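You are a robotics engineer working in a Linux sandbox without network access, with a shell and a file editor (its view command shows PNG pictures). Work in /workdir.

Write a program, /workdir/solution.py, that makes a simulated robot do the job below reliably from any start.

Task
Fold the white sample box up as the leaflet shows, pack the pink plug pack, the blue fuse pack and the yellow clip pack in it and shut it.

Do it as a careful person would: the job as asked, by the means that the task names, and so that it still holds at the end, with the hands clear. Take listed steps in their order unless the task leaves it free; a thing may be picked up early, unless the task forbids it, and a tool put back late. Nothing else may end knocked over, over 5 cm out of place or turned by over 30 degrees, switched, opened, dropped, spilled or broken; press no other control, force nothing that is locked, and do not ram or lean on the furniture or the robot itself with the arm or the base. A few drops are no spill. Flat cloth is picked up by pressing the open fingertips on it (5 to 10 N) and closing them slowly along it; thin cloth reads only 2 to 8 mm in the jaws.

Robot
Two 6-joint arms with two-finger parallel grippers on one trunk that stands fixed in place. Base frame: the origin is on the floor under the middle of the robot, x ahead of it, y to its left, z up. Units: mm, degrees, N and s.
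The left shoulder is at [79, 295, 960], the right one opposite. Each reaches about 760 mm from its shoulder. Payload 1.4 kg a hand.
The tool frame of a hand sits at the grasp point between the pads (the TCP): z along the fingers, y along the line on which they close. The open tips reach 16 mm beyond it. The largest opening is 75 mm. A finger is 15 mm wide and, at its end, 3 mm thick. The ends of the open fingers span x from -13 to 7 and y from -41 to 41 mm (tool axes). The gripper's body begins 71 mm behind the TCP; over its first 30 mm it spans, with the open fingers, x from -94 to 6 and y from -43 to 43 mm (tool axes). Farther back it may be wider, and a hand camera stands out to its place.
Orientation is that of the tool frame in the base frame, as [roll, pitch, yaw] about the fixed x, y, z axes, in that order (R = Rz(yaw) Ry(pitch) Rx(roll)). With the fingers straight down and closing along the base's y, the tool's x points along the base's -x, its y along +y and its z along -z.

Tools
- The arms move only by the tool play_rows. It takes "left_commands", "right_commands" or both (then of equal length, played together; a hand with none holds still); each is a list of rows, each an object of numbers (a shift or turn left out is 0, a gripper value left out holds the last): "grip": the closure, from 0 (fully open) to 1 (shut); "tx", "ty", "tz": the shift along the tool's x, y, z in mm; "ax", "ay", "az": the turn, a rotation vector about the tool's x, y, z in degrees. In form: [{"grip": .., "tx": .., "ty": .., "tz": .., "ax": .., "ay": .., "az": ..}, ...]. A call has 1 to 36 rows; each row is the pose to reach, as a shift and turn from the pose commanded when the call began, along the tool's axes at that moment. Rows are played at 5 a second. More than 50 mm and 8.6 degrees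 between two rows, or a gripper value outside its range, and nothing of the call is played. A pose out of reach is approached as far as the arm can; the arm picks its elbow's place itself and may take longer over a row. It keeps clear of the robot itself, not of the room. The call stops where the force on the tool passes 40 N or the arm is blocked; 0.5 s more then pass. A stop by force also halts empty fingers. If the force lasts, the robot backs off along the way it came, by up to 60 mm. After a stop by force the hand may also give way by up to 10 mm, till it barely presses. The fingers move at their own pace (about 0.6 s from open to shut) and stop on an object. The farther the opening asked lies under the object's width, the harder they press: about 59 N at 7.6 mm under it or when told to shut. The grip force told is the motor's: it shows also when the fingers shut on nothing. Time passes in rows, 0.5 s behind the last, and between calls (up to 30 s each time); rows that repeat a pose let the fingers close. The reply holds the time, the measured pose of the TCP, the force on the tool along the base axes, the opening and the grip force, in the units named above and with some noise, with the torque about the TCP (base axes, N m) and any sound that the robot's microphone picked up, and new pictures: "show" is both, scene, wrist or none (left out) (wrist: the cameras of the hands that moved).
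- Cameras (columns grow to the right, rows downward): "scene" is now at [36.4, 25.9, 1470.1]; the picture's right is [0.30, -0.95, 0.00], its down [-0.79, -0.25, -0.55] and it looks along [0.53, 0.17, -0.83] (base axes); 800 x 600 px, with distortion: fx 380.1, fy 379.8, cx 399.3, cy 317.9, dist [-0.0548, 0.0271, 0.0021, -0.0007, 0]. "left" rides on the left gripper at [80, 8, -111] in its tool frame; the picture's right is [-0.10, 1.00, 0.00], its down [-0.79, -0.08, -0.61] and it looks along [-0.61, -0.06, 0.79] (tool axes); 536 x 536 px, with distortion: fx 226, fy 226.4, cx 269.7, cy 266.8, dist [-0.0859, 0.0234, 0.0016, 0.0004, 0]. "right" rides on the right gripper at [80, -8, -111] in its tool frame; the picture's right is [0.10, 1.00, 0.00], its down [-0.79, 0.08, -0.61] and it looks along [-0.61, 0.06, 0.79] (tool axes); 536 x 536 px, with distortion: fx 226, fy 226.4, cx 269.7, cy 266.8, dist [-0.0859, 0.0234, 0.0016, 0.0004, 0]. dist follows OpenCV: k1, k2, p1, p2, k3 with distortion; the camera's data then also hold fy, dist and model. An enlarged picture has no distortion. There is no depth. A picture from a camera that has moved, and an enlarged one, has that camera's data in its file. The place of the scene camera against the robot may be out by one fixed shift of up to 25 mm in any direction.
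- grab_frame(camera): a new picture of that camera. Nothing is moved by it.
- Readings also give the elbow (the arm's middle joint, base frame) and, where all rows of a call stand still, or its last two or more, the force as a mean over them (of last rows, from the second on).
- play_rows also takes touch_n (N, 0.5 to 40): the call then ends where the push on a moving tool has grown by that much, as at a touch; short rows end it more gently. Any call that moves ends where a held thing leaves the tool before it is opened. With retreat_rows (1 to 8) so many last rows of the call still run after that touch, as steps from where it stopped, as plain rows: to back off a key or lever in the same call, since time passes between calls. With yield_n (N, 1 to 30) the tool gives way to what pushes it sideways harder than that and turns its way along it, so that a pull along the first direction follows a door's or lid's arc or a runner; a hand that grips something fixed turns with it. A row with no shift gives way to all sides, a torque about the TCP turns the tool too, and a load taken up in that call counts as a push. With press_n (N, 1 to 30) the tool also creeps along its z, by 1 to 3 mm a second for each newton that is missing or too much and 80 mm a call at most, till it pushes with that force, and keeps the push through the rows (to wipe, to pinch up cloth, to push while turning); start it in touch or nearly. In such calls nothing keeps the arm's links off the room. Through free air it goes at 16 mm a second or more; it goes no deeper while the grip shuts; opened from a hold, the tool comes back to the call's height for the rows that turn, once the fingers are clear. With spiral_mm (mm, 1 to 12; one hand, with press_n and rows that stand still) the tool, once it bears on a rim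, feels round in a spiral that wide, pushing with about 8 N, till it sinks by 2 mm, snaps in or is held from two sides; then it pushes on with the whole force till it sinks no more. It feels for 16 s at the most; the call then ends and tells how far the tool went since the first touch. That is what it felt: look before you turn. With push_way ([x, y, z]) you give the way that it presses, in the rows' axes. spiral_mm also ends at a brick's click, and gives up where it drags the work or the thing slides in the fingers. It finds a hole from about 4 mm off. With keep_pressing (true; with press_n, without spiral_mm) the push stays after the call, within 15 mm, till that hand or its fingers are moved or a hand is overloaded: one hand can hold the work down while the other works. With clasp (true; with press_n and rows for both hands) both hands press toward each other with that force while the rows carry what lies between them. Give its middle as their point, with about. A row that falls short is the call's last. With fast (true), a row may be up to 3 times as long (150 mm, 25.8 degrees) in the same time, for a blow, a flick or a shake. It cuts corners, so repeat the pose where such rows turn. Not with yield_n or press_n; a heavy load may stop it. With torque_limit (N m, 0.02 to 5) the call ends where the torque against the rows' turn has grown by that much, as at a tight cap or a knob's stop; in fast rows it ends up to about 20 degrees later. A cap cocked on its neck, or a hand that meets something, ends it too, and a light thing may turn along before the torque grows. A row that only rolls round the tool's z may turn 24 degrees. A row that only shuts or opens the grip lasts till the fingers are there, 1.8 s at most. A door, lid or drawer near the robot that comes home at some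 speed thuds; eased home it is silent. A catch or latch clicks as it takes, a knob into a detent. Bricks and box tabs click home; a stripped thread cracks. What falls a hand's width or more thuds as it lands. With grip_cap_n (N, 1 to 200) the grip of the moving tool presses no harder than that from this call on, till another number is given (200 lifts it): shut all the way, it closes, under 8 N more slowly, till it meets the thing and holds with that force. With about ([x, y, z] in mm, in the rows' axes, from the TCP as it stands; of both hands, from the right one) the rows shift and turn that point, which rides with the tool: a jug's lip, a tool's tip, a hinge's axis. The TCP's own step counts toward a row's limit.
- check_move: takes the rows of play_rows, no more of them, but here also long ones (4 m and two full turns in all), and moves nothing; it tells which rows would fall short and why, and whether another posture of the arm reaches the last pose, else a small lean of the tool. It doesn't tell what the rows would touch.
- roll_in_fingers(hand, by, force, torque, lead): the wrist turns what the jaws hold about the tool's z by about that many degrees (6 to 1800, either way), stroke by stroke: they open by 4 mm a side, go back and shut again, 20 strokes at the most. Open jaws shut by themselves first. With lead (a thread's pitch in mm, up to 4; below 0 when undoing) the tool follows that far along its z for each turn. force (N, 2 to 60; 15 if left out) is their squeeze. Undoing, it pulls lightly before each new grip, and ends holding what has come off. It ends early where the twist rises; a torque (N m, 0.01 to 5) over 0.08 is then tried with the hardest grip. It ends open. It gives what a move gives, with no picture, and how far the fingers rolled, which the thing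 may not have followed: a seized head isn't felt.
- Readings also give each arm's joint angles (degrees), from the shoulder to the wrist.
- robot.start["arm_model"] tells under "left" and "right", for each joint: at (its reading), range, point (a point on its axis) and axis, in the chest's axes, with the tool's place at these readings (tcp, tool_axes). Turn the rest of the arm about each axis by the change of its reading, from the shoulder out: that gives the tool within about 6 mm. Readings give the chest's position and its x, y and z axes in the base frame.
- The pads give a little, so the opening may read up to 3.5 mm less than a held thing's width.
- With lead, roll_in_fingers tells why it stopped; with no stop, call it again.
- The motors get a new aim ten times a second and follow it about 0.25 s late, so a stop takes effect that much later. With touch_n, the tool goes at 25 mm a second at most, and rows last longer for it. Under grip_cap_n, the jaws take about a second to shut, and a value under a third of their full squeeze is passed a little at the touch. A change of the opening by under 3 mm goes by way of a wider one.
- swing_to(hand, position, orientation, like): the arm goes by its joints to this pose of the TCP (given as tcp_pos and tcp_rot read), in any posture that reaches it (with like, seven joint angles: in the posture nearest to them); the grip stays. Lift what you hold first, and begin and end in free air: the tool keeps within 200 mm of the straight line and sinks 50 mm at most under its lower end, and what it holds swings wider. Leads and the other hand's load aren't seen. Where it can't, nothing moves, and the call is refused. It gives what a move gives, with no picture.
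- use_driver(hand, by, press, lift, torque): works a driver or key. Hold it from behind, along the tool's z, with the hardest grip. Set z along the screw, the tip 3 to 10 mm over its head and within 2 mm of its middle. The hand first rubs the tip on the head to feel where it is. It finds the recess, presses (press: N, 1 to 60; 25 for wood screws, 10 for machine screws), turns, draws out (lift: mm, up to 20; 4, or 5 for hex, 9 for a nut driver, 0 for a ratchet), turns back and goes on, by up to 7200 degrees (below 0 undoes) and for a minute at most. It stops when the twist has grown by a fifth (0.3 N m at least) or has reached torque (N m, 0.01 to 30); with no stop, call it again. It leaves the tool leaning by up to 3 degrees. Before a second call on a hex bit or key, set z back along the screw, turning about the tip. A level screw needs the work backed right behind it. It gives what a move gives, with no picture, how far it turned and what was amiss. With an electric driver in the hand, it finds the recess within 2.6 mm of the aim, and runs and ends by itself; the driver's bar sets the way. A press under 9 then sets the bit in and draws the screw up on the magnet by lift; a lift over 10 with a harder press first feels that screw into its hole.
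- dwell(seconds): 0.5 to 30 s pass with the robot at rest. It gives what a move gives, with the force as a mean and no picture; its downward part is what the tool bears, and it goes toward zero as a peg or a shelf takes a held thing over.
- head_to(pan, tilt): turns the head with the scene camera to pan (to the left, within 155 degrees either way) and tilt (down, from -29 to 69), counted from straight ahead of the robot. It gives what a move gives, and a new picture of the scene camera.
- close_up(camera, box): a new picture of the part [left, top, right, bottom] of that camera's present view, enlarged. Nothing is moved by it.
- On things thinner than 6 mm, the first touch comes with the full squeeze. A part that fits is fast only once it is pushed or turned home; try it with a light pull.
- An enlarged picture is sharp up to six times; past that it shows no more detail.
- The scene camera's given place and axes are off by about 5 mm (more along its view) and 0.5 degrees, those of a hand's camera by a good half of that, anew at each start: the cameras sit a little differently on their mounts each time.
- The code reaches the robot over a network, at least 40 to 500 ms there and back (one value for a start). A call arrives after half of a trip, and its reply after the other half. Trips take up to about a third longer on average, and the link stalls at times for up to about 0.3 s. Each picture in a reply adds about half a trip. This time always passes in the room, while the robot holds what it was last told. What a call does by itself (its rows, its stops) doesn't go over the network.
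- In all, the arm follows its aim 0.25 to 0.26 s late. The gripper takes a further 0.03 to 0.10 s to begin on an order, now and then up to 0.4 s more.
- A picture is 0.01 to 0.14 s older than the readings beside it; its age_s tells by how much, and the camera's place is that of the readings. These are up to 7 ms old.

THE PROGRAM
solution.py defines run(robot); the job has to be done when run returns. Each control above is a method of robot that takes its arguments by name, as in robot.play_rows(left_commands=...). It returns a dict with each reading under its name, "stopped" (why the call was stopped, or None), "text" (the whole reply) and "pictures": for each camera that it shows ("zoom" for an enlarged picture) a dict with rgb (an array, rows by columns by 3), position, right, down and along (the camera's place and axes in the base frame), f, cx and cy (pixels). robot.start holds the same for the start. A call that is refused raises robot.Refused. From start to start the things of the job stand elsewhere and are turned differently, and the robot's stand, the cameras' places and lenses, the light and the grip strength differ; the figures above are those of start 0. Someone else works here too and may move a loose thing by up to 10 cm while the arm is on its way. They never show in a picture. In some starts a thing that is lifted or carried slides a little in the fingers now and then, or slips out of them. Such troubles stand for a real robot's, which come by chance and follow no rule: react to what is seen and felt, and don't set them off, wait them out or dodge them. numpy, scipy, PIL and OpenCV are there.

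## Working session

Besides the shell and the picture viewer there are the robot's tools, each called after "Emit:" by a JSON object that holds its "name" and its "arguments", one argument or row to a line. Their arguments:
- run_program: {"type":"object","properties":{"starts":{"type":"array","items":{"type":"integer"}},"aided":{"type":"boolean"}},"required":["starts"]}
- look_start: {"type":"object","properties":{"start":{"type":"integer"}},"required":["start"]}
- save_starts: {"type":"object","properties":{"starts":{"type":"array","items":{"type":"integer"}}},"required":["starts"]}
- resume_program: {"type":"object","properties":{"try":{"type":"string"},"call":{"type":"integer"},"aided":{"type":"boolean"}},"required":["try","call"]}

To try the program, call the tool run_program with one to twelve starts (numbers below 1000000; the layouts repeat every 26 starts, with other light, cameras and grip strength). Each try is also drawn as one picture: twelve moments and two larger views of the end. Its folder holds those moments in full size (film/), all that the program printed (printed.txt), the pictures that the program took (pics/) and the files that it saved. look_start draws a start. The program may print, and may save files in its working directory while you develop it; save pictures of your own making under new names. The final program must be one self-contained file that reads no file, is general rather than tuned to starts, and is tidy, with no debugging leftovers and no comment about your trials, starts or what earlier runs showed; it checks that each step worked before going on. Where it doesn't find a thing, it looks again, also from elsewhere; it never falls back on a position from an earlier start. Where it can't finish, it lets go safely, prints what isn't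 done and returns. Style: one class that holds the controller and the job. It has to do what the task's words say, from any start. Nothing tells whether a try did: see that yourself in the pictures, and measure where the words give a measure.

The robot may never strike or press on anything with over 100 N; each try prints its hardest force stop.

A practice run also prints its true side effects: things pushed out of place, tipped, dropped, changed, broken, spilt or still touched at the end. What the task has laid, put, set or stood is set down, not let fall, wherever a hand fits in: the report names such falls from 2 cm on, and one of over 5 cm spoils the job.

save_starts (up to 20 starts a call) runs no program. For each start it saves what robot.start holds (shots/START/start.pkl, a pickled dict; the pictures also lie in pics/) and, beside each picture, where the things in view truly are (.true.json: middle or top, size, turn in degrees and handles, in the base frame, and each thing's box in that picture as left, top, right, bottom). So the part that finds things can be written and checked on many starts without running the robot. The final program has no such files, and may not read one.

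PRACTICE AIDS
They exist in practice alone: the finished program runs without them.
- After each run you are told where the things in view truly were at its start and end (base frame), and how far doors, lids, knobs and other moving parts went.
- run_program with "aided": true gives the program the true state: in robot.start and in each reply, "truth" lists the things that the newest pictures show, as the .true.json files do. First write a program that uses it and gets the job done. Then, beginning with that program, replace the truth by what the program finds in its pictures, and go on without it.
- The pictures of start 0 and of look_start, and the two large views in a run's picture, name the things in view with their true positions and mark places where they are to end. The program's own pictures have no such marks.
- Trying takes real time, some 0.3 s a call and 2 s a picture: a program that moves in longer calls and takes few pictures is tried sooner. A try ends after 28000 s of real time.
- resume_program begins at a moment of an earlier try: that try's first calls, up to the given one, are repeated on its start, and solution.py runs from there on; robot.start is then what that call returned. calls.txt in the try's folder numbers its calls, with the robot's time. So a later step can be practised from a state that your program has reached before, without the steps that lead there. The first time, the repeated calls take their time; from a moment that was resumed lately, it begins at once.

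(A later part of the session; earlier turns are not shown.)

View /tmp/m.png

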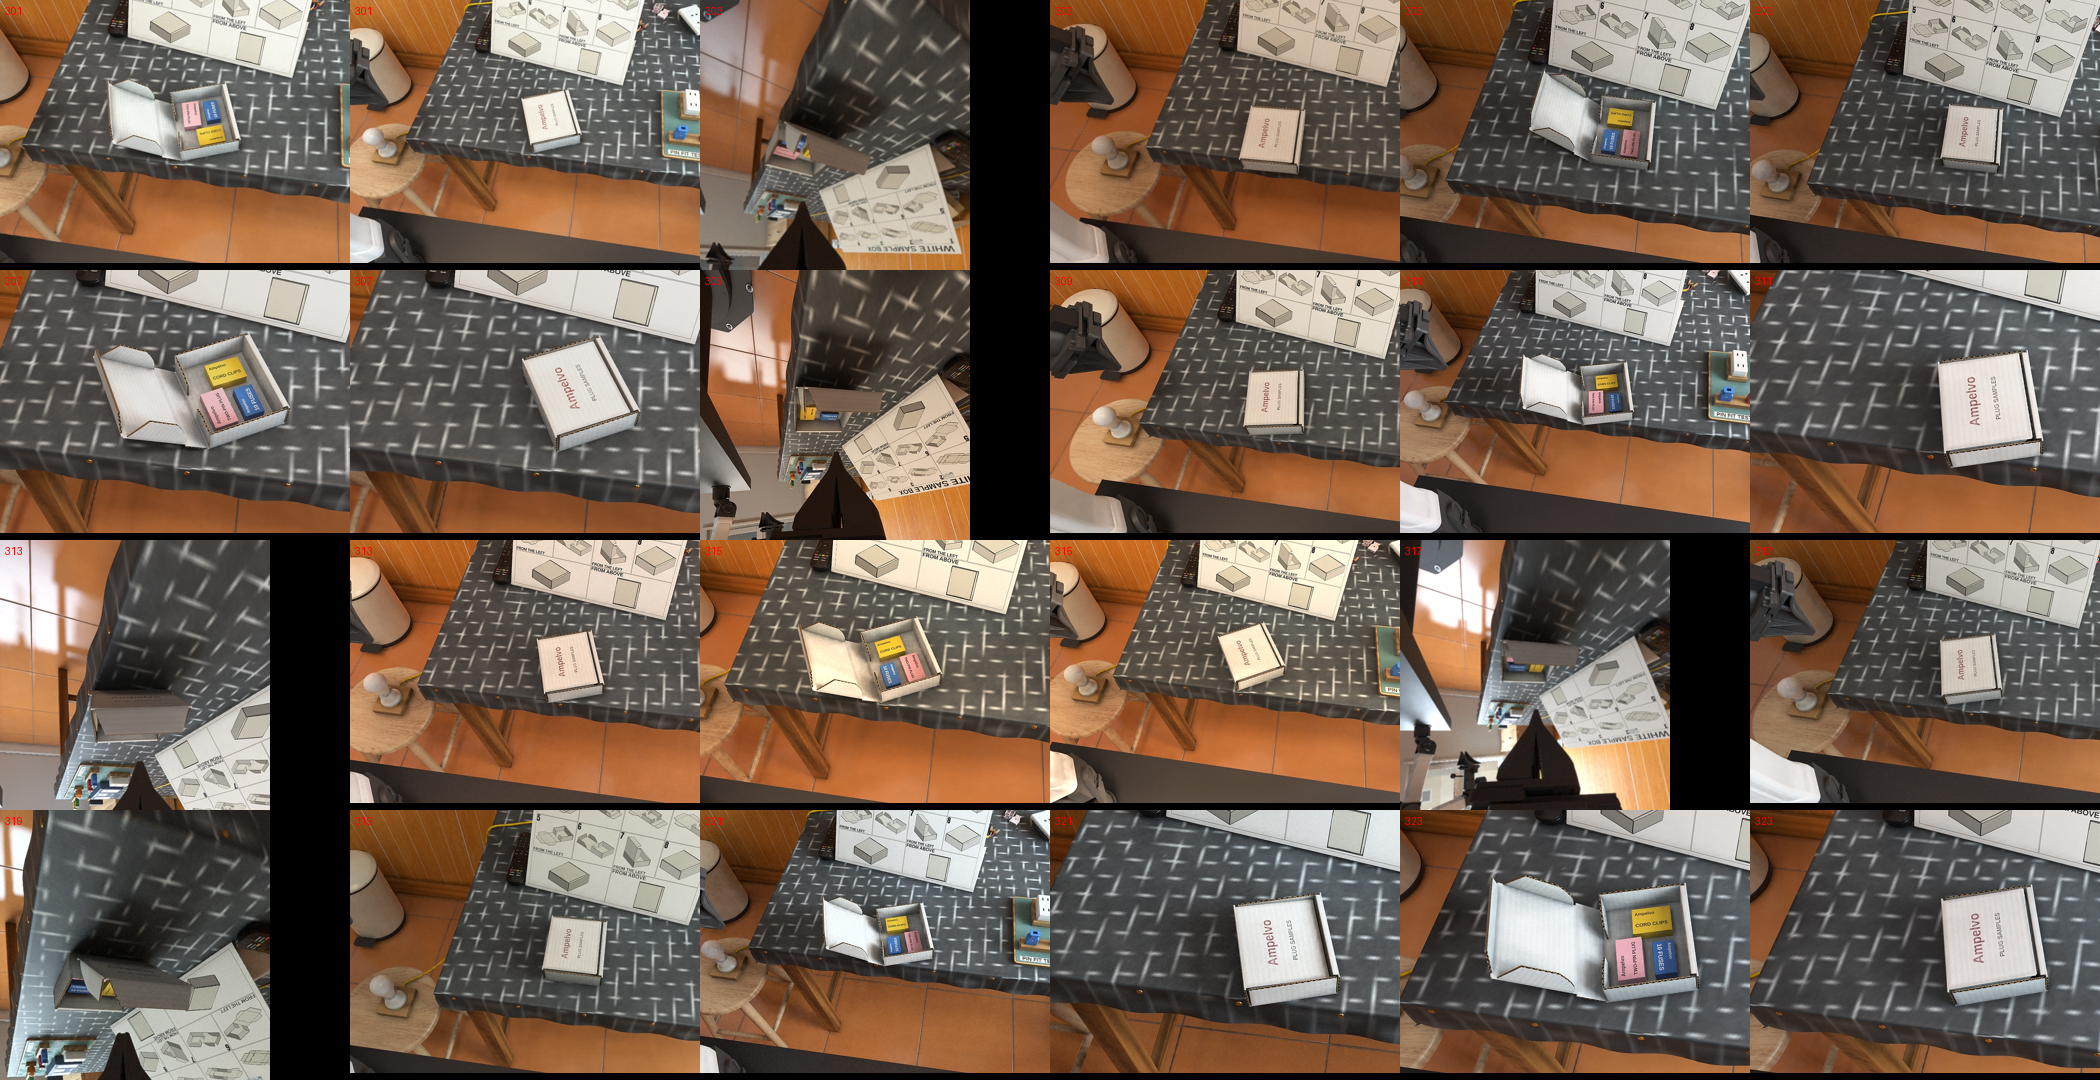

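Emit:
{"name": "run_program", "arguments": {
  "starts": [300,302,304,306,308,310,312,314,316,318,320,322],
  "aided": false
}}

```text
start 300: the program ran to its end; ended at 1928 s after 612 calls; force stops 3, the hardest at 41 N; side effects: none; picture: runs/085_start300/film.png
truly, at the start (base frame, mm): white sample box middle [508.0, 173.0, 751.0], turned 5.0 degrees; pink plug pack middle [465.0, -50.0, 759.0], turned -113.0 degrees; white sample box inside top [508.0, 175.0, 753.0], turned 5.0 degrees; blue fuse pack middle [454.0, -130.0, 759.0], turned 47.0 degrees; yellow clip pack middle [544.0, -131.0, 759.0], turned -102.0 degrees; white sample box left side middle [415.0, 165.0, 751.0], turned to -0.0 degrees (shut 90.0, open 0.0); white sample box left back ear middle [408.0, 247.0, 751.0], turned to 0.0 degrees (shut 90.0, open 0.0); orange pilot light middle [440.0, -440.0, 789.0], turned -90.0 degrees; white sample box left front ear middle [423.0, 80.0, 751.0], turned to -0.0 degrees (shut 90.0, open 0.0); white sample box left lid wing middle [411.0, 329.0, 751.0], turned to 0.0 degrees (shut 90.0, open 0.0); white sample box back wall middle [501.0, 256.0, 751.0], turned to -0.0 degrees (shut 90.0, open 0.0); white sample box lid middle [494.0, 334.0, 751.0], turned to -0.0 degrees (shut 90.0, open 0.0); red trial plug middle [455.0, -280.0, 794.0], turned -90.0 degrees; white sample box front wall middle [515.0, 90.0, 751.0], turned to -0.0 degrees (shut 90.0, open 0.0); white sample box wall top middle [518.0, 65.0, 751.0], turned to -0.0 degrees (shut 90.0, open 0.0); pin fit test work board middle [510.0, -440.0, 765.0], turned -90.0 degrees
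truly, at the end (base frame, mm): white sample box middle [449.0, 132.0, 751.0], turned 18.0 degrees; pink plug pack middle [464.0, 163.0, 762.0], turned -162.0 degrees; white sample box inside top [448.0, 134.0, 753.0], turned 18.0 degrees; blue fuse pack middle [482.0, 115.0, 762.0], turned -159.0 degrees; yellow clip pack middle [419.0, 111.0, 762.0], turned -72.0 degrees; orange pilot light middle [440.0, -440.0, 789.0], turned -90.0 degrees; white sample box back wall middle [429.0, 192.0, 773.0], turned to 87.0 degrees (shut 90.0, open 0.0); white sample box left back ear middle [386.0, 174.0, 773.0], turned to 89.3 degrees (shut 90.0, open 0.0); red trial plug middle [455.0, -280.0, 794.0], turned -90.0 degrees; white sample box lid middle [446.0, 139.0, 795.0], turned to 92.0 degrees (shut 90.0, open 0.0); white sample box left lid wing middle [385.0, 116.0, 780.0], turned to 94.3 degrees (shut 90.0, open 0.0); blue trial plug middle [455.0, -215.0, 794.0], turned -90.0 degrees; pin fit test work board middle [510.0, -440.0, 765.0], turned -90.0 degrees; white sample box left side middle [380.0, 110.0, 773.0], turned to 89.0 degrees (shut 90.0, open 0.0); white sample box right side middle [517.0, 155.0, 773.0], turned to 89.0 degrees (shut 90.0, open 0.0); pin fit tester middle [558.0, -440.0, 780.0], turned -90.0 degrees
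truly, parts that move: white sample box left side turns from 90 (shut) to 0 (open) degrees: -0 at the start, -0 to 133.5 on the way, 89 at the end; white sample box left back ear turns from 90 (shut) to 0 (open) degrees: 0 at the start, -0.2 to 156.2 on the way, 89.3 at the end; white sample box left front ear turns from 90 (shut) to 0 (open) degrees: -0 at the start, -0.1 to 149.6 on the way, 89.5 at the end; white sample box left lid wing turns from 90 (shut) to 0 (open) degrees: 0 at the start, 0 to 159.8 on the way, 94.3 at the end; white sample box back wall turns from 90 (shut) to 0 (open) degrees: -0 at the start, -0.3 to 90.7 on the way, 87 at the end; white sample box lid turns from 90 (shut) to 0 (open) degrees: -0 at the start, -0.3 to 92 on the way, 92 at the end; white sample box front wall turns from 90 (shut) to 0 (open) degrees: -0 at the start, -0 to 90.7 on the way, 89.3 at the end; white sample box wall top turns from 90 (shut) to 0 (open) degrees: -0 at the start, -0.1 to 97.3 on the way, 84.1 at the end
Broke an attempt off: the left hand was stopped
Broke an attempt off: the left hand was stopped
Broke an attempt off: the left hand was stopped
Broke an attempt off: the left hand was stopped
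Broke an attempt off: the arms were stopped
The box is folded, packed and shut.

start 302: the program ran to its end; ended at 1575 s after 588 calls; force stops 2, the hardest at 40 N; side effects: none; picture: runs/085_start302/film.png
truly, at the start (base frame, mm): white sample box middle [442.0, 137.0, 751.0], turned -21.0 degrees; pink plug pack middle [370.0, -126.0, 759.0], turned 92.0 degrees; white sample box inside top [443.0, 139.0, 753.0], turned -21.0 degrees; blue fuse pack middle [381.0, -48.0, 759.0], turned -85.0 degrees; yellow clip pack middle [489.0, -126.0, 759.0], turned -101.0 degrees; blue trial plug middle [405.0, -215.0, 794.0], turned -90.0 degrees; red trial plug middle [405.0, -280.0, 794.0], turned -90.0 degrees; white sample box left side middle [355.0, 171.0, 751.0], turned to -0.0 degrees (shut 90.0, open 0.0); white sample box left back ear middle [386.0, 248.0, 751.0], turned to 0.0 degrees (shut 90.0, open 0.0); white sample box left front ear middle [325.0, 92.0, 751.0], turned to -0.0 degrees (shut 90.0, open 0.0); white twin adaptor middle [507.0, -250.0, 786.0], turned -90.0 degrees; white sample box back wall middle [472.0, 215.0, 751.0], turned to -0.0 degrees (shut 90.0, open 0.0); white sample box front wall middle [412.0, 60.0, 751.0], turned to -0.0 degrees (shut 90.0, open 0.0); white sample box left lid wing middle [425.0, 320.0, 751.0], turned to 0.0 degrees (shut 90.0, open 0.0); white sample box wall top middle [403.0, 37.0, 751.0], turned to -0.0 degrees (shut 90.0, open 0.0); white sample box inner wall middle [394.0, 14.0, 751.0], turned to 0.0 degrees (shut 90.0, open 0.0)
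truly, at the end (base frame, mm): white sample box middle [425.0, 108.0, 751.0], turned -11.0 degrees; pink plug pack middle [454.0, 126.0, 762.0], turned 169.0 degrees; blue fuse pack middle [445.0, 78.0, 762.0], turned -11.0 degrees; yellow clip pack middle [388.0, 106.0, 762.0], turned -102.0 degrees; orange pilot light middle [390.0, -440.0, 789.0], turned -90.0 degrees; red trial plug middle [405.0, -280.0, 794.0], turned -90.0 degrees; white sample box left back ear middle [389.0, 175.0, 773.0], turned to 89.3 degrees (shut 90.0, open 0.0); pin fit test work board middle [460.0, -440.0, 765.0], turned -90.0 degrees; blue trial plug middle [405.0, -215.0, 794.0], turned -90.0 degrees; white sample box back wall middle [436.0, 170.0, 773.0], turned to 86.9 degrees (shut 90.0, open 0.0); pin fit tester middle [508.0, -440.0, 780.0], turned -90.0 degrees; white sample box left lid wing middle [361.0, 124.0, 781.0], turned to 96.7 degrees (shut 90.0, open 0.0); white sample box left side middle [354.0, 122.0, 773.0], turned to 88.8 degrees (shut 90.0, open 0.0); white sample box lid middle [426.0, 115.0, 797.0], turned to 90.7 degrees (shut 90.0, open 0.0); white sample box right back ear middle [482.0, 157.0, 773.0], turned to 89.3 degrees (shut 90.0, open 0.0); white twin adaptor middle [507.0, -250.0, 786.0], turned -90.0 degrees
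truly, parts that move: white sample box left side turns from 90 (shut) to 0 (open) degrees: -0 at the start, -0 to 133.5 on the way, 88.8 at the end; white sample box left back ear turns from 90 (shut) to 0 (open) degrees: 0 at the start, -0.1 to 157.1 on the way, 89.3 at the end; white sample box left front ear turns from 90 (shut) to 0 (open) degrees: -0 at the start, -0.3 to 141.1 on the way, 89.5 at the end; white sample box back wall turns from 90 (shut) to 0 (open) degrees: -0 at the start, -0.2 to 90.7 on the way, 86.9 at the end; white sample box front wall turns from 90 (shut) to 0 (open) degrees: -0 at the start, -0 to 90.7 on the way, 89.3 at the end; white sample box left lid wing turns from 90 (shut) to 0 (open) degrees: 0 at the start, 0 to 164 on the way, 96.7 at the end; white sample box wall top turns from 90 (shut) to 0 (open) degrees: -0 at the start, -0 to 97.7 on the way, 85.3 at the end; white sample box inner wall turns from 90 (shut) to 0 (open) degrees: 0 at the start, 0 to 108.6 on the way, 93.8 at the end
Broke an attempt off: the left hand was stopped
Broke an attempt off: the left hand was stopped
Broke an attempt off: something was in the right hand's way
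The box is folded, packed and shut.

start 304: the program ran to its end; ended at 1652 s after 625 calls; force stops 0; side effects: none; picture: runs/085_start304/film.png
truly, at the start (base frame, mm): white sample box middle [488.0, 184.0, 751.0], turned 15.0 degrees; pink plug pack middle [454.0, -127.0, 759.0], turned 34.0 degrees; white sample box inside top [488.0, 186.0, 753.0], turned 15.0 degrees; blue fuse pack middle [551.0, -96.0, 759.0], turned -85.0 degrees; yellow clip pack middle [446.0, -33.0, 759.0], turned -65.0 degrees; orange pilot light middle [440.0, -440.0, 789.0], turned -90.0 degrees; white sample box left back ear middle [377.0, 239.0, 751.0], turned to 0.0 degrees (shut 90.0, open 0.0); white sample box left side middle [398.0, 160.0, 751.0], turned to -0.0 degrees (shut 90.0, open 0.0); white sample box left lid wing middle [365.0, 321.0, 751.0], turned to 0.0 degrees (shut 90.0, open 0.0); white sample box back wall middle [466.0, 264.0, 751.0], turned to -0.0 degrees (shut 90.0, open 0.0); red trial plug middle [455.0, -280.0, 794.0], turned -90.0 degrees; white sample box lid middle [446.0, 340.0, 751.0], turned to -0.0 degrees (shut 90.0, open 0.0); white sample box left front ear middle [421.0, 77.0, 751.0], turned to -0.0 degrees (shut 90.0, open 0.0); pin fit test work board middle [510.0, -440.0, 765.0], turned -90.0 degrees; white sample box lid flap middle [427.0, 411.0, 751.0], turned to 0.0 degrees (shut 90.0, open 0.0); white sample box front wall middle [510.0, 104.0, 751.0], turned to -0.0 degrees (shut 90.0, open 0.0)
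truly, at the end (base frame, mm): white sample box middle [437.0, 118.0, 751.0], turned 18.0 degrees; pink plug pack middle [419.0, 93.0, 762.0], turned 17.0 degrees; white sample box inside top [436.0, 119.0, 753.0], turned 18.0 degrees; blue fuse pack middle [404.0, 137.0, 762.0], turned -162.0 degrees; yellow clip pack middle [468.0, 141.0, 762.0], turned -72.0 degrees; orange pilot light middle [440.0, -440.0, 789.0], turned -90.0 degrees; white sample box back wall middle [417.0, 178.0, 773.0], turned to 87.0 degrees (shut 90.0, open 0.0); red trial plug middle [455.0, -280.0, 794.0], turned -90.0 degrees; white sample box left back ear middle [373.0, 159.0, 773.0], turned to 89.3 degrees (shut 90.0, open 0.0); white sample box right back ear middle [464.0, 188.0, 773.0], turned to 89.3 degrees (shut 90.0, open 0.0); white sample box lid middle [434.0, 125.0, 796.0], turned to 91.9 degrees (shut 90.0, open 0.0); pin fit test work board middle [510.0, -440.0, 765.0], turned -90.0 degrees; blue trial plug middle [455.0, -215.0, 794.0], turned -90.0 degrees; white sample box left lid wing middle [372.0, 101.0, 780.0], turned to 92.1 degrees (shut 90.0, open 0.0); white sample box left side middle [368.0, 96.0, 773.0], turned to 88.9 degrees (shut 90.0, open 0.0); white sample box right side middle [505.0, 140.0, 773.0], turned to 88.9 degrees (shut 90.0, open 0.0)
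truly, parts that move: white sample box left back ear turns from 90 (shut) to 0 (open) degrees: 0 at the start, 0 to 160 on the way, 89.3 at the end; white sample box left side turns from 90 (shut) to 0 (open) degrees: -0 at the start, -0 to 132.2 on the way, 88.9 at the end; white sample box left lid wing turns from 90 (shut) to 0 (open) degrees: 0 at the start, 0 to 156.4 on the way, 92.1 at the end; white sample box back wall turns from 90 (shut) to 0 (open) degrees: -0 at the start, -0.2 to 90.7 on the way, 87 at the end; white sample box lid turns from 90 (shut) to 0 (open) degrees: -0 at the start, -0.2 to 91.9 on the way, 91.9 at the end; white sample box left front ear turns from 90 (shut) to 0 (open) degrees: -0 at the start, -0 to 148.4 on the way, 89.5 at the end; white sample box lid flap turns from 90 (shut) to 0 (open) degrees: 0 at the start, 0 to 110.9 on the way, 87.4 at the end; white sample box front wall turns from 90 (shut) to 0 (open) degrees: -0 at the start, -0.1 to 90.7 on the way, 89.3 at the end
Broke an attempt off: the left hand was stopped
Broke an attempt off: the left hand was stopped
The box is folded, packed and shut.

start 306: the program ran to its end; ended at 1676 s after 601 calls; force stops 2, the hardest at 40 N; side effects: none; picture: runs/085_start306/film.png
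truly, at the start (base frame, mm): white sample box middle [429.0, -11.0, 751.0], turned -20.0 degrees; pink plug pack middle [379.0, -203.0, 759.0], turned 145.0 degrees; white sample box inside top [429.0, -9.0, 753.0], turned -20.0 degrees; blue fuse pack middle [410.0, -275.0, 759.0], turned 13.0 degrees; yellow clip pack middle [527.0, -202.0, 759.0], turned -107.0 degrees; white sample box left side middle [341.0, 21.0, 751.0], turned to -0.0 degrees (shut 90.0, open 0.0); white sample box left front ear middle [312.0, -59.0, 751.0], turned to -0.0 degrees (shut 90.0, open 0.0); white sample box left back ear middle [370.0, 99.0, 751.0], turned to 0.0 degrees (shut 90.0, open 0.0); blue trial plug middle [405.0, -365.0, 794.0], turned -90.0 degrees; white sample box front wall middle [400.0, -89.0, 751.0], turned to -0.0 degrees (shut 90.0, open 0.0); white sample box wall top middle [391.0, -112.0, 751.0], turned to -0.0 degrees (shut 90.0, open 0.0); white sample box back wall middle [457.0, 67.0, 751.0], turned to -0.0 degrees (shut 90.0, open 0.0); white sample box inner wall middle [383.0, -136.0, 751.0], turned to 0.0 degrees (shut 90.0, open 0.0); white sample box left lid wing middle [407.0, 172.0, 751.0], turned to 0.0 degrees (shut 90.0, open 0.0); red trial plug middle [405.0, -430.0, 794.0], turned -90.0 degrees; white sample box lid middle [484.0, 141.0, 751.0], turned to -0.0 degrees (shut 90.0, open 0.0)
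truly, at the end (base frame, mm): white sample box middle [379.0, -3.0, 751.0], turned -22.0 degrees; white sample box inside top [380.0, -1.0, 753.0], turned -22.0 degrees; yellow clip pack middle [416.0, -3.0, 762.0], turned -113.0 degrees; red trial plug middle [405.0, -430.0, 794.0], turned -90.0 degrees; blue trial plug middle [405.0, -365.0, 794.0], turned -90.0 degrees; orange pilot light middle [390.0, -590.0, 789.0], turned -90.0 degrees; white twin adaptor middle [507.0, -400.0, 786.0], turned -90.0 degrees; pin fit test work board middle [460.0, -590.0, 765.0], turned -90.0 degrees; pin fit tester middle [508.0, -590.0, 780.0], turned -90.0 degrees; white sample box left back ear middle [357.0, 69.0, 773.0], turned to 89.4 degrees (shut 90.0, open 0.0); white sample box back wall middle [403.0, 55.0, 773.0], turned to 86.9 degrees (shut 90.0, open 0.0); white sample box left lid wing middle [320.0, 26.0, 780.0], turned to 94.7 degrees (shut 90.0, open 0.0); white sample box left side middle [312.0, 24.0, 773.0], turned to 88.9 degrees (shut 90.0, open 0.0); white sample box wall top middle [357.0, -57.0, 795.0], turned to 82.9 degrees (shut 90.0, open 0.0); white sample box right back ear middle [445.0, 33.0, 773.0], turned to 89.3 degrees (shut 90.0, open 0.0)
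truly, parts that move: white sample box left side turns from 90 (shut) to 0 (open) degrees: -0 at the start, -0 to 133.1 on the way, 88.9 at the end; white sample box left front ear turns from 90 (shut) to 0 (open) degrees: -0 at the start, -0 to 140.9 on the way, 89.5 at the end; white sample box left back ear turns from 90 (shut) to 0 (open) degrees: 0 at the start, 0 to 156.6 on the way, 89.4 at the end; white sample box front wall turns from 90 (shut) to 0 (open) degrees: -0 at the start, -0.1 to 90.6 on the way, 89.4 at the end; white sample box wall top turns from 90 (shut) to 0 (open) degrees: -0 at the start, -0.6 to 97.6 on the way, 82.9 at the end; white sample box back wall turns from 90 (shut) to 0 (open) degrees: -0 at the start, -0.3 to 90.7 on the way, 86.9 at the end; white sample box inner wall turns from 90 (shut) to 0 (open) degrees: 0 at the start, 0 to 110.3 on the way, 96.3 at the end; white sample box left lid wing turns from 90 (shut) to 0 (open) degrees: 0 at the start, 0 to 160.9 on the way, 94.7 at the end
Broke an attempt off: the right hand was stopped
Broke an attempt off: the left hand was stopped
Broke an attempt off: the left hand was stopped
The box is folded, packed and shut.

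start 308: the program ran to its end; ended at 1565 s after 586 calls; force stops 1, the hardest at 40 N; side effects: none; picture: runs/085_start308/film.png
truly, at the start (base frame, mm): white sample box middle [436.0, 115.0, 751.0], turned -18.0 degrees; pink plug pack middle [379.0, -175.0, 759.0], turned 0.0 degrees; white sample box inside top [436.0, 117.0, 753.0], turned -18.0 degrees; blue fuse pack middle [468.0, -100.0, 759.0], turned -107.0 degrees; yellow clip pack middle [540.0, -102.0, 759.0], turned -92.0 degrees; white sample box left front ear middle [321.0, 62.0, 751.0], turned to -0.0 degrees (shut 90.0, open 0.0); blue trial plug middle [405.0, -265.0, 794.0], turned -90.0 degrees; white sample box left side middle [347.0, 144.0, 751.0], turned to -0.0 degrees (shut 90.0, open 0.0); white sample box front wall middle [410.0, 36.0, 751.0], turned to -0.0 degrees (shut 90.0, open 0.0); red trial plug middle [405.0, -330.0, 794.0], turned -90.0 degrees; white sample box wall top middle [403.0, 12.0, 751.0], turned to -0.0 degrees (shut 90.0, open 0.0); white sample box inner wall middle [395.0, -11.0, 751.0], turned to 0.0 degrees (shut 90.0, open 0.0); white sample box left back ear middle [373.0, 222.0, 751.0], turned to 0.0 degrees (shut 90.0, open 0.0); white sample box back wall middle [461.0, 194.0, 751.0], turned to -0.0 degrees (shut 90.0, open 0.0); white twin adaptor middle [507.0, -300.0, 786.0], turned -90.0 degrees; white sample box right front ear middle [498.0, 5.0, 751.0], turned to -0.0 degrees (shut 90.0, open 0.0)
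truly, at the end (base frame, mm): white sample box middle [409.0, 124.0, 751.0], turned -8.0 degrees; white sample box inside top [409.0, 125.0, 753.0], turned -8.0 degrees; yellow clip pack middle [442.0, 132.0, 762.0], turned -98.0 degrees; orange pilot light middle [390.0, -490.0, 789.0], turned -90.0 degrees; red trial plug middle [405.0, -330.0, 794.0], turned -90.0 degrees; blue trial plug middle [405.0, -265.0, 794.0], turned -90.0 degrees; white sample box left back ear middle [370.0, 188.0, 773.0], turned to 89.4 degrees (shut 90.0, open 0.0); white sample box back wall middle [418.0, 186.0, 773.0], turned to 87.0 degrees (shut 90.0, open 0.0); pin fit test work board middle [460.0, -490.0, 765.0], turned -90.0 degrees; white sample box left lid wing middle [345.0, 136.0, 780.0], turned to 97.8 degrees (shut 90.0, open 0.0); white sample box lid middle [410.0, 131.0, 796.0], turned to 91.9 degrees (shut 90.0, open 0.0); white sample box left side middle [338.0, 133.0, 773.0], turned to 88.9 degrees (shut 90.0, open 0.0); white sample box right back ear middle [464.0, 175.0, 773.0], turned to 89.4 degrees (shut 90.0, open 0.0); pin fit tester middle [508.0, -490.0, 780.0], turned -90.0 degrees; white twin adaptor middle [507.0, -300.0, 786.0], turned -90.0 degrees; white sample box right lid wing middle [474.0, 119.0, 780.0], turned to 96.4 degrees (shut 90.0, open 0.0)
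truly, parts that move: white sample box left front ear turns from 90 (shut) to 0 (open) degrees: -0 at the start, -0.5 to 143.9 on the way, 89.5 at the end; white sample box left side turns from 90 (shut) to 0 (open) degrees: -0 at the start, -0 to 134.4 on the way, 88.9 at the end; white sample box front wall turns from 90 (shut) to 0 (open) degrees: -0 at the start, -0 to 90.7 on the way, 89.3 at the end; white sample box wall top turns from 90 (shut) to 0 (open) degrees: -0 at the start, -0 to 96.8 on the way, 82.1 at the end; white sample box inner wall turns from 90 (shut) to 0 (open) degrees: 0 at the start, 0 to 110 on the way, 96.9 at the end; white sample box left back ear turns from 90 (shut) to 0 (open) degrees: 0 at the start, -0.5 to 157.8 on the way, 89.4 at the end; white sample box back wall turns from 90 (shut) to 0 (open) degrees: -0 at the start, -0.3 to 90.7 on the way, 87 at the end; white sample box right front ear turns from 90 (shut) to 0 (open) degrees: -0 at the start, -1.2 to 142.6 on the way, 89.5 at the end
Broke an attempt off: the left hand was stopped
Broke an attempt off: the left hand was stopped
The box is folded, packed and shut.

start 310: the program ran to its end; ended at 1703 s after 645 calls; force stops 2, the hardest at 40 N; side effects: none; picture: runs/085_start310/film.png
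truly, at the start (base frame, mm): white sample box middle [504.0, 247.0, 751.0], turned 4.0 degrees; pink plug pack middle [450.0, -13.0, 759.0], turned 176.0 degrees; white sample box inside top [503.0, 249.0, 753.0], turned 4.0 degrees; blue fuse pack middle [428.0, 52.0, 759.0], turned 2.0 degrees; yellow clip pack middle [525.0, -5.0, 759.0], turned -74.0 degrees; white sample box left side middle [411.0, 240.0, 751.0], turned to -0.0 degrees (shut 90.0, open 0.0); blue trial plug middle [455.0, -165.0, 794.0], turned -90.0 degrees; white sample box left back ear middle [405.0, 322.0, 751.0], turned to 0.0 degrees (shut 90.0, open 0.0); white sample box left front ear middle [417.0, 155.0, 751.0], turned to -0.0 degrees (shut 90.0, open 0.0); red trial plug middle [455.0, -230.0, 794.0], turned -90.0 degrees; white sample box left lid wing middle [408.0, 404.0, 751.0], turned to 0.0 degrees (shut 90.0, open 0.0); white sample box back wall middle [497.0, 330.0, 751.0], turned to -0.0 degrees (shut 90.0, open 0.0); white sample box front wall middle [510.0, 164.0, 751.0], turned to -0.0 degrees (shut 90.0, open 0.0); white sample box wall top middle [512.0, 139.0, 751.0], turned to -0.0 degrees (shut 90.0, open 0.0); white sample box lid middle [491.0, 408.0, 751.0], turned to -0.0 degrees (shut 90.0, open 0.0); white sample box inner wall middle [514.0, 115.0, 751.0], turned to 0.0 degrees (shut 90.0, open 0.0)
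truly, at the end (base frame, mm): white sample box middle [416.0, 137.0, 751.0], turned 3.0 degrees; pink plug pack middle [439.0, 159.0, 762.0], turned 178.0 degrees; white sample box inside top [416.0, 139.0, 753.0], turned 3.0 degrees; blue fuse pack middle [440.0, 110.0, 762.0], turned 3.0 degrees; yellow clip pack middle [381.0, 121.0, 762.0], turned -87.0 degrees; orange pilot light middle [440.0, -390.0, 789.0], turned -90.0 degrees; white sample box left back ear middle [366.0, 192.0, 773.0], turned to 92.0 degrees (shut 90.0, open 0.0); white sample box back wall middle [413.0, 200.0, 773.0], turned to 87.3 degrees (shut 90.0, open 0.0); white sample box right back ear middle [461.0, 197.0, 773.0], turned to 92.0 degrees (shut 90.0, open 0.0); white sample box lid middle [416.0, 144.0, 796.0], turned to 91.4 degrees (shut 90.0, open 0.0); white sample box left lid wing middle [350.0, 138.0, 780.0], turned to 94.3 degrees (shut 90.0, open 0.0); white sample box left side middle [344.0, 134.0, 773.0], turned to 88.8 degrees (shut 90.0, open 0.0); red trial plug middle [455.0, -230.0, 794.0], turned -90.0 degrees; pin fit test work board middle [510.0, -390.0, 765.0], turned -90.0 degrees; white sample box right lid wing middle [481.0, 144.0, 780.0], turned to 94.7 degrees (shut 90.0, open 0.0); white sample box right side middle [488.0, 141.0, 773.0], turned to 88.8 degrees (shut 90.0, open 0.0)
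truly, parts that move: white sample box left side turns from 90 (shut) to 0 (open) degrees: -0 at the start, -0 to 132.4 on the way, 88.8 at the end; white sample box left back ear turns from 90 (shut) to 0 (open) degrees: 0 at the start, 0 to 159.6 on the way, 92 at the end; white sample box left front ear turns from 90 (shut) to 0 (open) degrees: -0 at the start, -0 to 144.5 on the way, 89.5 at the end; white sample box left lid wing turns from 90 (shut) to 0 (open) degrees: 0 at the start, 0 to 160.8 on the way, 94.3 at the end; white sample box back wall turns from 90 (shut) to 0 (open) degrees: -0 at the start, -0.4 to 90.8 on the way, 87.3 at the end; white sample box front wall turns from 90 (shut) to 0 (open) degrees: -0 at the start, -0.1 to 90.6 on the way, 89.3 at the end; white sample box wall top turns from 90 (shut) to 0 (open) degrees: -0 at the start, -0 to 97.7 on the way, 83.7 at the end; white sample box lid turns from 90 (shut) to 0 (open) degrees: -0 at the start, -0.2 to 91.4 on the way, 91.4 at the end
Broke an attempt off: the left hand was stopped
Broke an attempt off: the left hand was stopped
The box is folded, packed and shut.

start 312: the program ran to its end; ended at 1397 s after 544 calls; force stops 0; side effects: none; picture: runs/085_start312/film.png
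truly, at the start (base frame, mm): white sample box middle [509.0, 208.0, 751.0], turned -24.0 degrees; pink plug pack middle [416.0, -76.0, 759.0], turned 49.0 degrees; white sample box inside top [510.0, 209.0, 753.0], turned -24.0 degrees; blue fuse pack middle [567.0, -78.0, 759.0], turned 167.0 degrees; yellow clip pack middle [564.0, -9.0, 759.0], turned -68.0 degrees; blue trial plug middle [455.0, -165.0, 794.0], turned -90.0 degrees; red trial plug middle [455.0, -230.0, 794.0], turned -90.0 degrees; white sample box left front ear middle [389.0, 168.0, 751.0], turned to -0.0 degrees (shut 90.0, open 0.0); white sample box left side middle [424.0, 246.0, 751.0], turned to -0.0 degrees (shut 90.0, open 0.0); white twin adaptor middle [557.0, -200.0, 786.0], turned -90.0 degrees; white sample box inner wall middle [455.0, 86.0, 751.0], turned to 0.0 degrees (shut 90.0, open 0.0); white sample box wall top middle [465.0, 109.0, 751.0], turned to -0.0 degrees (shut 90.0, open 0.0); white sample box front wall middle [475.0, 132.0, 751.0], turned to -0.0 degrees (shut 90.0, open 0.0); orange pilot light middle [440.0, -390.0, 789.0], turned -90.0 degrees; white sample box left back ear middle [458.0, 321.0, 751.0], turned to 0.0 degrees (shut 90.0, open 0.0); white sample box back wall middle [543.0, 283.0, 751.0], turned to -0.0 degrees (shut 90.0, open 0.0)
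truly, at the end (base frame, mm): white sample box middle [424.0, 112.0, 751.0], turned -11.0 degrees; pink plug pack middle [456.0, 130.0, 762.0], turned 164.0 degrees; white sample box inside top [425.0, 114.0, 753.0], turned -11.0 degrees; blue fuse pack middle [443.0, 82.0, 762.0], turned 166.0 degrees; yellow clip pack middle [388.0, 104.0, 762.0], turned 79.0 degrees; orange pilot light middle [440.0, -390.0, 789.0], turned -90.0 degrees; white sample box left back ear middle [389.0, 178.0, 773.0], turned to 89.9 degrees (shut 90.0, open 0.0); white sample box back wall middle [437.0, 174.0, 773.0], turned to 87.0 degrees (shut 90.0, open 0.0); white sample box left lid wing middle [361.0, 129.0, 780.0], turned to 95.0 degrees (shut 90.0, open 0.0); white sample box left side middle [354.0, 126.0, 773.0], turned to 88.9 degrees (shut 90.0, open 0.0); red trial plug middle [455.0, -230.0, 794.0], turned -90.0 degrees; white sample box lid middle [426.0, 119.0, 796.0], turned to 91.6 degrees (shut 90.0, open 0.0); white sample box right back ear middle [482.0, 160.0, 773.0], turned to 90.0 degrees (shut 90.0, open 0.0); pin fit test work board middle [510.0, -390.0, 765.0], turned -90.0 degrees; pin fit tester middle [558.0, -390.0, 780.0], turned -90.0 degrees; blue trial plug middle [455.0, -165.0, 794.0], turned -90.0 degrees
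truly, parts that move: white sample box left front ear turns from 90 (shut) to 0 (open) degrees: -0 at the start, -0 to 142.8 on the way, 89.5 at the end; white sample box left side turns from 90 (shut) to 0 (open) degrees: -0 at the start, -0 to 129.1 on the way, 88.9 at the end; white sample box inner wall turns from 90 (shut) to 0 (open) degrees: 0 at the start, 0 to 108.2 on the way, 92 at the end; white sample box wall top turns from 90 (shut) to 0 (open) degrees: -0 at the start, -0 to 97.8 on the way, 87 at the end; white sample box front wall turns from 90 (shut) to 0 (open) degrees: -0 at the start, -0 to 90.7 on the way, 89.3 at the end; white sample box left back ear turns from 90 (shut) to 0 (open) degrees: 0 at the start, 0 to 158 on the way, 89.9 at the end; white sample box back wall turns from 90 (shut) to 0 (open) degrees: -0 at the start, -0.2 to 90.7 on the way, 87 at the end; white sample box left lid wing turns from 90 (shut) to 0 (open) degrees: 0 at the start, 0 to 160.8 on the way, 95 at the end
Broke an attempt off: the left hand was stopped
Broke an attempt off: the pink plug pack was missed
The box is folded, packed and shut.

start 314: the program ran to its end; ended at 1480 s after 545 calls; force stops 1, the hardest at 40 N; side effects: none; picture: runs/085_start314/film.png
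truly, at the start (base frame, mm): white sample box middle [438.0, 37.0, 751.0], turned 9.0 degrees; pink plug pack middle [345.0, -156.0, 759.0], turned 70.0 degrees; white sample box inside top [438.0, 38.0, 753.0], turned 9.0 degrees; blue fuse pack middle [428.0, -179.0, 759.0], turned -174.0 degrees; yellow clip pack middle [502.0, -196.0, 759.0], turned -112.0 degrees; blue trial plug middle [405.0, -315.0, 794.0], turned -90.0 degrees; red trial plug middle [405.0, -380.0, 794.0], turned -90.0 degrees; white sample box left back ear middle [333.0, 103.0, 751.0], turned to 0.0 degrees (shut 90.0, open 0.0); white sample box left side middle [346.0, 22.0, 751.0], turned to 0.0 degrees (shut 90.0, open 0.0); white twin adaptor middle [507.0, -350.0, 786.0], turned -90.0 degrees; white sample box left lid wing middle [330.0, 185.0, 751.0], turned to 0.0 degrees (shut 90.0, open 0.0); white sample box left front ear middle [360.0, -63.0, 751.0], turned to -0.0 degrees (shut 90.0, open 0.0); white sample box back wall middle [425.0, 119.0, 751.0], turned to -0.0 degrees (shut 90.0, open 0.0); white sample box inner wall middle [460.0, -94.0, 751.0], turned to 0.0 degrees (shut 90.0, open 0.0); white sample box wall top middle [456.0, -70.0, 751.0], turned to -0.0 degrees (shut 90.0, open 0.0); white sample box lid middle [412.0, 196.0, 751.0], turned to -0.0 degrees (shut 90.0, open 0.0)
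truly, at the end (base frame, mm): white sample box middle [445.0, 36.0, 751.0], turned 10.0 degrees; white sample box inside top [445.0, 38.0, 753.0], turned 10.0 degrees; red trial plug middle [405.0, -380.0, 794.0], turned -90.0 degrees; orange pilot light middle [390.0, -540.0, 789.0], turned -90.0 degrees; blue trial plug middle [405.0, -315.0, 794.0], turned -90.0 degrees; pin fit test work board middle [460.0, -540.0, 765.0], turned -90.0 degrees; white twin adaptor middle [507.0, -350.0, 786.0], turned -90.0 degrees; pin fit tester middle [508.0, -540.0, 780.0], turned -90.0 degrees; white sample box left back ear middle [388.0, 86.0, 773.0], turned to 89.3 degrees (shut 90.0, open 0.0); white sample box back wall middle [434.0, 98.0, 773.0], turned to 87.0 degrees (shut 90.0, open 0.0); white sample box right back ear middle [481.0, 102.0, 773.0], turned to 89.3 degrees (shut 90.0, open 0.0); white sample box lid middle [444.0, 43.0, 795.0], turned to 92.5 degrees (shut 90.0, open 0.0)
truly, parts that move: white sample box left back ear turns from 90 (shut) to 0 (open) degrees: 0 at the start, -0.2 to 154.6 on the way, 89.3 at the end; white sample box left side turns from 90 (shut) to 0 (open) degrees: 0 at the start, 0 to 133.4 on the way, 89 at the end; white sample box left lid wing turns from 90 (shut) to 0 (open) degrees: 0 at the start, 0 to 157.8 on the way, 92.7 at the end; white sample box left front ear turns from 90 (shut) to 0 (open) degrees: -0 at the start, -0.1 to 143.9 on the way, 89.5 at the end; white sample box back wall turns from 90 (shut) to 0 (open) degrees: -0 at the start, -0.2 to 90.7 on the way, 87 at the end; white sample box inner wall turns from 90 (shut) to 0 (open) degrees: 0 at the start, 0 to 109.2 on the way, 90.3 at the end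; white sample box wall top turns from 90 (shut) to 0 (open) degrees: -0 at the start, -0 to 98.5 on the way, 88.8 at the end; white sample box lid turns from 90 (shut) to 0 (open) degrees: -0 at the start, -0.2 to 92.5 on the way, 92.5 at the end
Broke an attempt off: the left hand was stopped
The box is folded, packed and shut.

start 316: the program ran to its end; ended at 1485 s after 591 calls; force stops 0; side effects: none; picture: runs/085_start316/film.png
truly, at the start (base frame, mm): white sample box middle [448.0, 196.0, 751.0], turned 16.0 degrees; pink plug pack middle [422.0, -119.0, 759.0], turned -90.0 degrees; white sample box inside top [447.0, 197.0, 753.0], turned 16.0 degrees; blue fuse pack middle [515.0, -10.0, 759.0], turned -71.0 degrees; yellow clip pack middle [415.0, -15.0, 759.0], turned -84.0 degrees; orange pilot light middle [390.0, -440.0, 789.0], turned -90.0 degrees; white sample box left side middle [358.0, 170.0, 751.0], turned to -0.0 degrees (shut 90.0, open 0.0); white sample box left back ear middle [336.0, 250.0, 751.0], turned to 0.0 degrees (shut 90.0, open 0.0); white sample box left front ear middle [381.0, 88.0, 751.0], turned to -0.0 degrees (shut 90.0, open 0.0); white sample box back wall middle [425.0, 276.0, 751.0], turned to -0.0 degrees (shut 90.0, open 0.0); white sample box left lid wing middle [323.0, 331.0, 751.0], turned to 0.0 degrees (shut 90.0, open 0.0); white sample box front wall middle [470.0, 115.0, 751.0], turned to -0.0 degrees (shut 90.0, open 0.0); red trial plug middle [405.0, -280.0, 794.0], turned -90.0 degrees; white sample box wall top middle [477.0, 91.0, 751.0], turned to -0.0 degrees (shut 90.0, open 0.0); white sample box lid middle [404.0, 351.0, 751.0], turned to -0.0 degrees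 (shut 90.0, open 0.0); pin fit test work board middle [460.0, -440.0, 765.0], turned -90.0 degrees
truly, at the end (base frame, mm): white sample box middle [409.0, 164.0, 751.0], turned 19.0 degrees; pink plug pack middle [379.0, 178.0, 762.0], turned 19.0 degrees; white sample box inside top [408.0, 165.0, 753.0], turned 19.0 degrees; blue fuse pack middle [393.0, 128.0, 762.0], turned -160.0 degrees; yellow clip pack middle [445.0, 160.0, 762.0], turned -71.0 degrees; orange pilot light middle [390.0, -440.0, 789.0], turned -90.0 degrees; white sample box back wall middle [388.0, 223.0, 773.0], turned to 87.2 degrees (shut 90.0, open 0.0); white sample box left back ear middle [345.0, 202.0, 773.0], turned to 91.5 degrees (shut 90.0, open 0.0); white sample box right back ear middle [435.0, 234.0, 773.0], turned to 91.4 degrees (shut 90.0, open 0.0); red trial plug middle [405.0, -280.0, 794.0], turned -90.0 degrees; white sample box lid middle [406.0, 170.0, 796.0], turned to 91.6 degrees (shut 90.0, open 0.0); pin fit test work board middle [460.0, -440.0, 765.0], turned -90.0 degrees; white sample box left lid wing middle [345.0, 146.0, 780.0], turned to 94.7 degrees (shut 90.0, open 0.0); white sample box right lid wing middle [470.0, 189.0, 780.0], turned to 93.6 degrees (shut 90.0, open 0.0); blue trial plug middle [405.0, -215.0, 794.0], turned -90.0 degrees; white sample box left side middle [341.0, 140.0, 773.0], turned to 88.9 degrees (shut 90.0, open 0.0)
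truly, parts that move: white sample box left side turns from 90 (shut) to 0 (open) degrees: -0 at the start, -0 to 134.8 on the way, 88.9 at the end; white sample box left back ear turns from 90 (shut) to 0 (open) degrees: 0 at the start, -1.2 to 160 on the way, 91.5 at the end; white sample box left front ear turns from 90 (shut) to 0 (open) degrees: -0 at the start, -1.2 to 146.4 on the way, 89.5 at the end; white sample box back wall turns from 90 (shut) to 0 (open) degrees: -0 at the start, -0.2 to 90.8 on the way, 87.2 at the end; white sample box left lid wing turns from 90 (shut) to 0 (open) degrees: 0 at the start, 0 to 160.4 on the way, 94.7 at the end; white sample box front wall turns from 90 (shut) to 0 (open) degrees: -0 at the start, -0 to 90.7 on the way, 89.3 at the end; white sample box wall top turns from 90 (shut) to 0 (open) degrees: -0 at the start, -0 to 96.3 on the way, 83.6 at the end; white sample box lid turns from 90 (shut) to 0 (open) degrees: -0 at the start, -0.1 to 91.6 on the way, 91.6 at the end
Broke an attempt off: the left hand was stopped
Broke an attempt off: the left hand was stopped
The box is folded, packed and shut.

start 318: the program ran to its end; ended at 1338 s after 521 calls; force stops 1, the hardest at 40 N; side effects: none; picture: runs/085_start318/film.png
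truly, at the start (base frame, mm): white sample box middle [481.0, 126.0, 751.0], turned -21.0 degrees; pink plug pack middle [459.0, -168.0, 759.0], turned -96.0 degrees; white sample box inside top [482.0, 128.0, 753.0], turned -21.0 degrees; blue fuse pack middle [565.0, -115.0, 759.0], turned -118.0 degrees; yellow clip pack middle [398.0, -67.0, 759.0], turned 91.0 degrees; blue trial plug middle [455.0, -265.0, 794.0], turned -90.0 degrees; red trial plug middle [455.0, -330.0, 794.0], turned -90.0 degrees; white sample box left front ear middle [364.0, 80.0, 751.0], turned to -0.0 degrees (shut 90.0, open 0.0); white sample box left side middle [394.0, 160.0, 751.0], turned to -0.0 degrees (shut 90.0, open 0.0); white sample box left back ear middle [424.0, 237.0, 751.0], turned to 0.0 degrees (shut 90.0, open 0.0); white sample box front wall middle [451.0, 48.0, 751.0], turned to -0.0 degrees (shut 90.0, open 0.0); white sample box wall top middle [443.0, 25.0, 751.0], turned to -0.0 degrees (shut 90.0, open 0.0); white twin adaptor middle [557.0, -300.0, 786.0], turned -90.0 degrees; white sample box inner wall middle [434.0, 2.0, 751.0], turned to 0.0 degrees (shut 90.0, open 0.0); white sample box back wall middle [511.0, 204.0, 751.0], turned to -0.0 degrees (shut 90.0, open 0.0); white sample box left lid wing middle [463.0, 309.0, 751.0], turned to 0.0 degrees (shut 90.0, open 0.0)
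truly, at the end (base frame, mm): white sample box middle [434.0, 120.0, 751.0], turned 5.0 degrees; pink plug pack middle [408.0, 99.0, 762.0], turned -175.0 degrees; white sample box inside top [434.0, 122.0, 753.0], turned 5.0 degrees; blue fuse pack middle [404.0, 151.0, 762.0], turned 2.0 degrees; yellow clip pack middle [466.0, 138.0, 762.0], turned 94.0 degrees; orange pilot light middle [440.0, -490.0, 789.0], turned -90.0 degrees; red trial plug middle [455.0, -330.0, 794.0], turned -90.0 degrees; white sample box left back ear middle [382.0, 174.0, 773.0], turned to 89.3 degrees (shut 90.0, open 0.0); white sample box back wall middle [428.0, 182.0, 773.0], turned to 87.1 degrees (shut 90.0, open 0.0); blue trial plug middle [455.0, -265.0, 794.0], turned -90.0 degrees; white sample box right back ear middle [476.0, 182.0, 773.0], turned to 89.5 degrees (shut 90.0, open 0.0); white sample box lid middle [433.0, 127.0, 793.0], turned to 94.0 degrees (shut 90.0, open 0.0); white sample box left lid wing middle [369.0, 119.0, 778.0], turned to 95.8 degrees (shut 90.0, open 0.0); white sample box left side middle [363.0, 113.0, 773.0], turned to 89.3 degrees (shut 90.0, open 0.0); pin fit test work board middle [510.0, -490.0, 765.0], turned -90.0 degrees; white sample box right lid wing middle [500.0, 131.0, 778.0], turned to 89.9 degrees (shut 90.0, open 0.0)
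truly, parts that move: white sample box left front ear turns from 90 (shut) to 0 (open) degrees: -0 at the start, -0.2 to 141.9 on the way, 89.5 at the end; white sample box left side turns from 90 (shut) to 0 (open) degrees: -0 at the start, -0 to 130.4 on the way, 89.3 at the end; white sample box left back ear turns from 90 (shut) to 0 (open) degrees: 0 at the start, 0 to 158.8 on the way, 89.3 at the end; white sample box front wall turns from 90 (shut) to 0 (open) degrees: -0 at the start, -0.1 to 90.7 on the way, 89.4 at the end; white sample box wall top turns from 90 (shut) to 0 (open) degrees: -0 at the start, -0.9 to 97.8 on the way, 82.6 at the end; white sample box inner wall turns from 90 (shut) to 0 (open) degrees: 0 at the start, 0 to 109.9 on the way, 96.3 at the end; white sample box back wall turns from 90 (shut) to 0 (open) degrees: -0 at the start, -0.3 to 90.7 on the way, 87.1 at the end; white sample box left lid wing turns from 90 (shut) to 0 (open) degrees: 0 at the start, 0 to 161.5 on the way, 95.8 at the end
Broke an attempt off: the left hand was stopped
Broke an attempt off: the left hand was stopped
The box is folded, packed and shut.

start 320: the program ran to its end; ended at 1708 s after 540 calls; force stops 1, the hardest at 40 N; side effects: none; picture: runs/085_start320/film.png
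truly, at the start (base frame, mm): white sample box middle [410.0, 37.0, 751.0], turned -18.0 degrees; pink plug pack middle [364.0, -270.0, 759.0], turned -65.0 degrees; white sample box inside top [410.0, 39.0, 753.0], turned -18.0 degrees; blue fuse pack middle [294.0, -146.0, 759.0], turned 89.0 degrees; yellow clip pack middle [444.0, -239.0, 759.0], turned -104.0 degrees; white sample box left front ear middle [295.0, -16.0, 751.0], turned to -0.0 degrees (shut 90.0, open 0.0); white sample box left side middle [321.0, 66.0, 751.0], turned to -0.0 degrees (shut 90.0, open 0.0); white sample box front wall middle [385.0, -42.0, 751.0], turned to -0.0 degrees (shut 90.0, open 0.0); white sample box left back ear middle [346.0, 144.0, 751.0], turned to 0.0 degrees (shut 90.0, open 0.0); blue trial plug middle [355.0, -365.0, 794.0], turned -90.0 degrees; white sample box wall top middle [377.0, -66.0, 751.0], turned to -0.0 degrees (shut 90.0, open 0.0); white sample box inner wall middle [370.0, -89.0, 751.0], turned to 0.0 degrees (shut 90.0, open 0.0); white sample box back wall middle [435.0, 117.0, 751.0], turned to -0.0 degrees (shut 90.0, open 0.0); red trial plug middle [355.0, -430.0, 794.0], turned -90.0 degrees; white sample box left lid wing middle [381.0, 219.0, 751.0], turned to 0.0 degrees (shut 90.0, open 0.0); white sample box right front ear middle [473.0, -72.0, 751.0], turned to -0.0 degrees (shut 90.0, open 0.0)
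truly, at the end (base frame, mm): white sample box middle [377.0, 50.0, 751.0], turned -13.0 degrees; pink plug pack middle [348.0, 37.0, 762.0], turned -12.0 degrees; white sample box inside top [377.0, 52.0, 753.0], turned -13.0 degrees; blue fuse pack middle [359.0, 90.0, 762.0], turned -13.0 degrees; yellow clip pack middle [412.0, 59.0, 762.0], turned -103.0 degrees; red trial plug middle [355.0, -430.0, 794.0], turned -90.0 degrees; blue trial plug middle [355.0, -365.0, 794.0], turned -90.0 degrees; orange pilot light middle [340.0, -590.0, 789.0], turned -90.0 degrees; white twin adaptor middle [457.0, -400.0, 786.0], turned -90.0 degrees; pin fit test work board middle [410.0, -590.0, 765.0], turned -90.0 degrees; pin fit tester middle [458.0, -590.0, 780.0], turned -90.0 degrees; white sample box left back ear middle [344.0, 118.0, 773.0], turned to 89.3 degrees (shut 90.0, open 0.0); white sample box back wall middle [391.0, 112.0, 773.0], turned to 86.9 degrees (shut 90.0, open 0.0); white sample box right back ear middle [436.0, 97.0, 773.0], turned to 89.4 degrees (shut 90.0, open 0.0); white sample box left lid wing middle [315.0, 69.0, 781.0], turned to 97.3 degrees (shut 90.0, open 0.0); white sample box lid middle [379.0, 57.0, 796.0], turned to 91.4 degrees (shut 90.0, open 0.0)
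truly, parts that move: white sample box left front ear turns from 90 (shut) to 0 (open) degrees: -0 at the start, -0 to 130.4 on the way, 89.5 at the end; white sample box left side turns from 90 (shut) to 0 (open) degrees: -0 at the start, -0 to 129 on the way, 88.9 at the end; white sample box front wall turns from 90 (shut) to 0 (open) degrees: -0 at the start, -0.5 to 90.7 on the way, 89.3 at the end; white sample box left back ear turns from 90 (shut) to 0 (open) degrees: 0 at the start, 0 to 155.7 on the way, 89.3 at the end; white sample box wall top turns from 90 (shut) to 0 (open) degrees: -0 at the start, -0.3 to 97.8 on the way, 82.6 at the end; white sample box inner wall turns from 90 (shut) to 0 (open) degrees: 0 at the start, 0 to 106.5 on the way, 96.5 at the end; white sample box back wall turns from 90 (shut) to 0 (open) degrees: -0 at the start, -0.3 to 90.7 on the way, 86.9 at the end; white sample box left lid wing turns from 90 (shut) to 0 (open) degrees: 0 at the start, 0 to 164.8 on the way, 97.3 at the end
Broke an attempt off: the left hand was stopped
Broke an attempt off: something was in the right hand's way
The box is folded, packed and shut.

start 322: the program ran to its end; ended at 1480 s after 513 calls; force stops 0; side effects: none; picture: runs/085_start322/film.png
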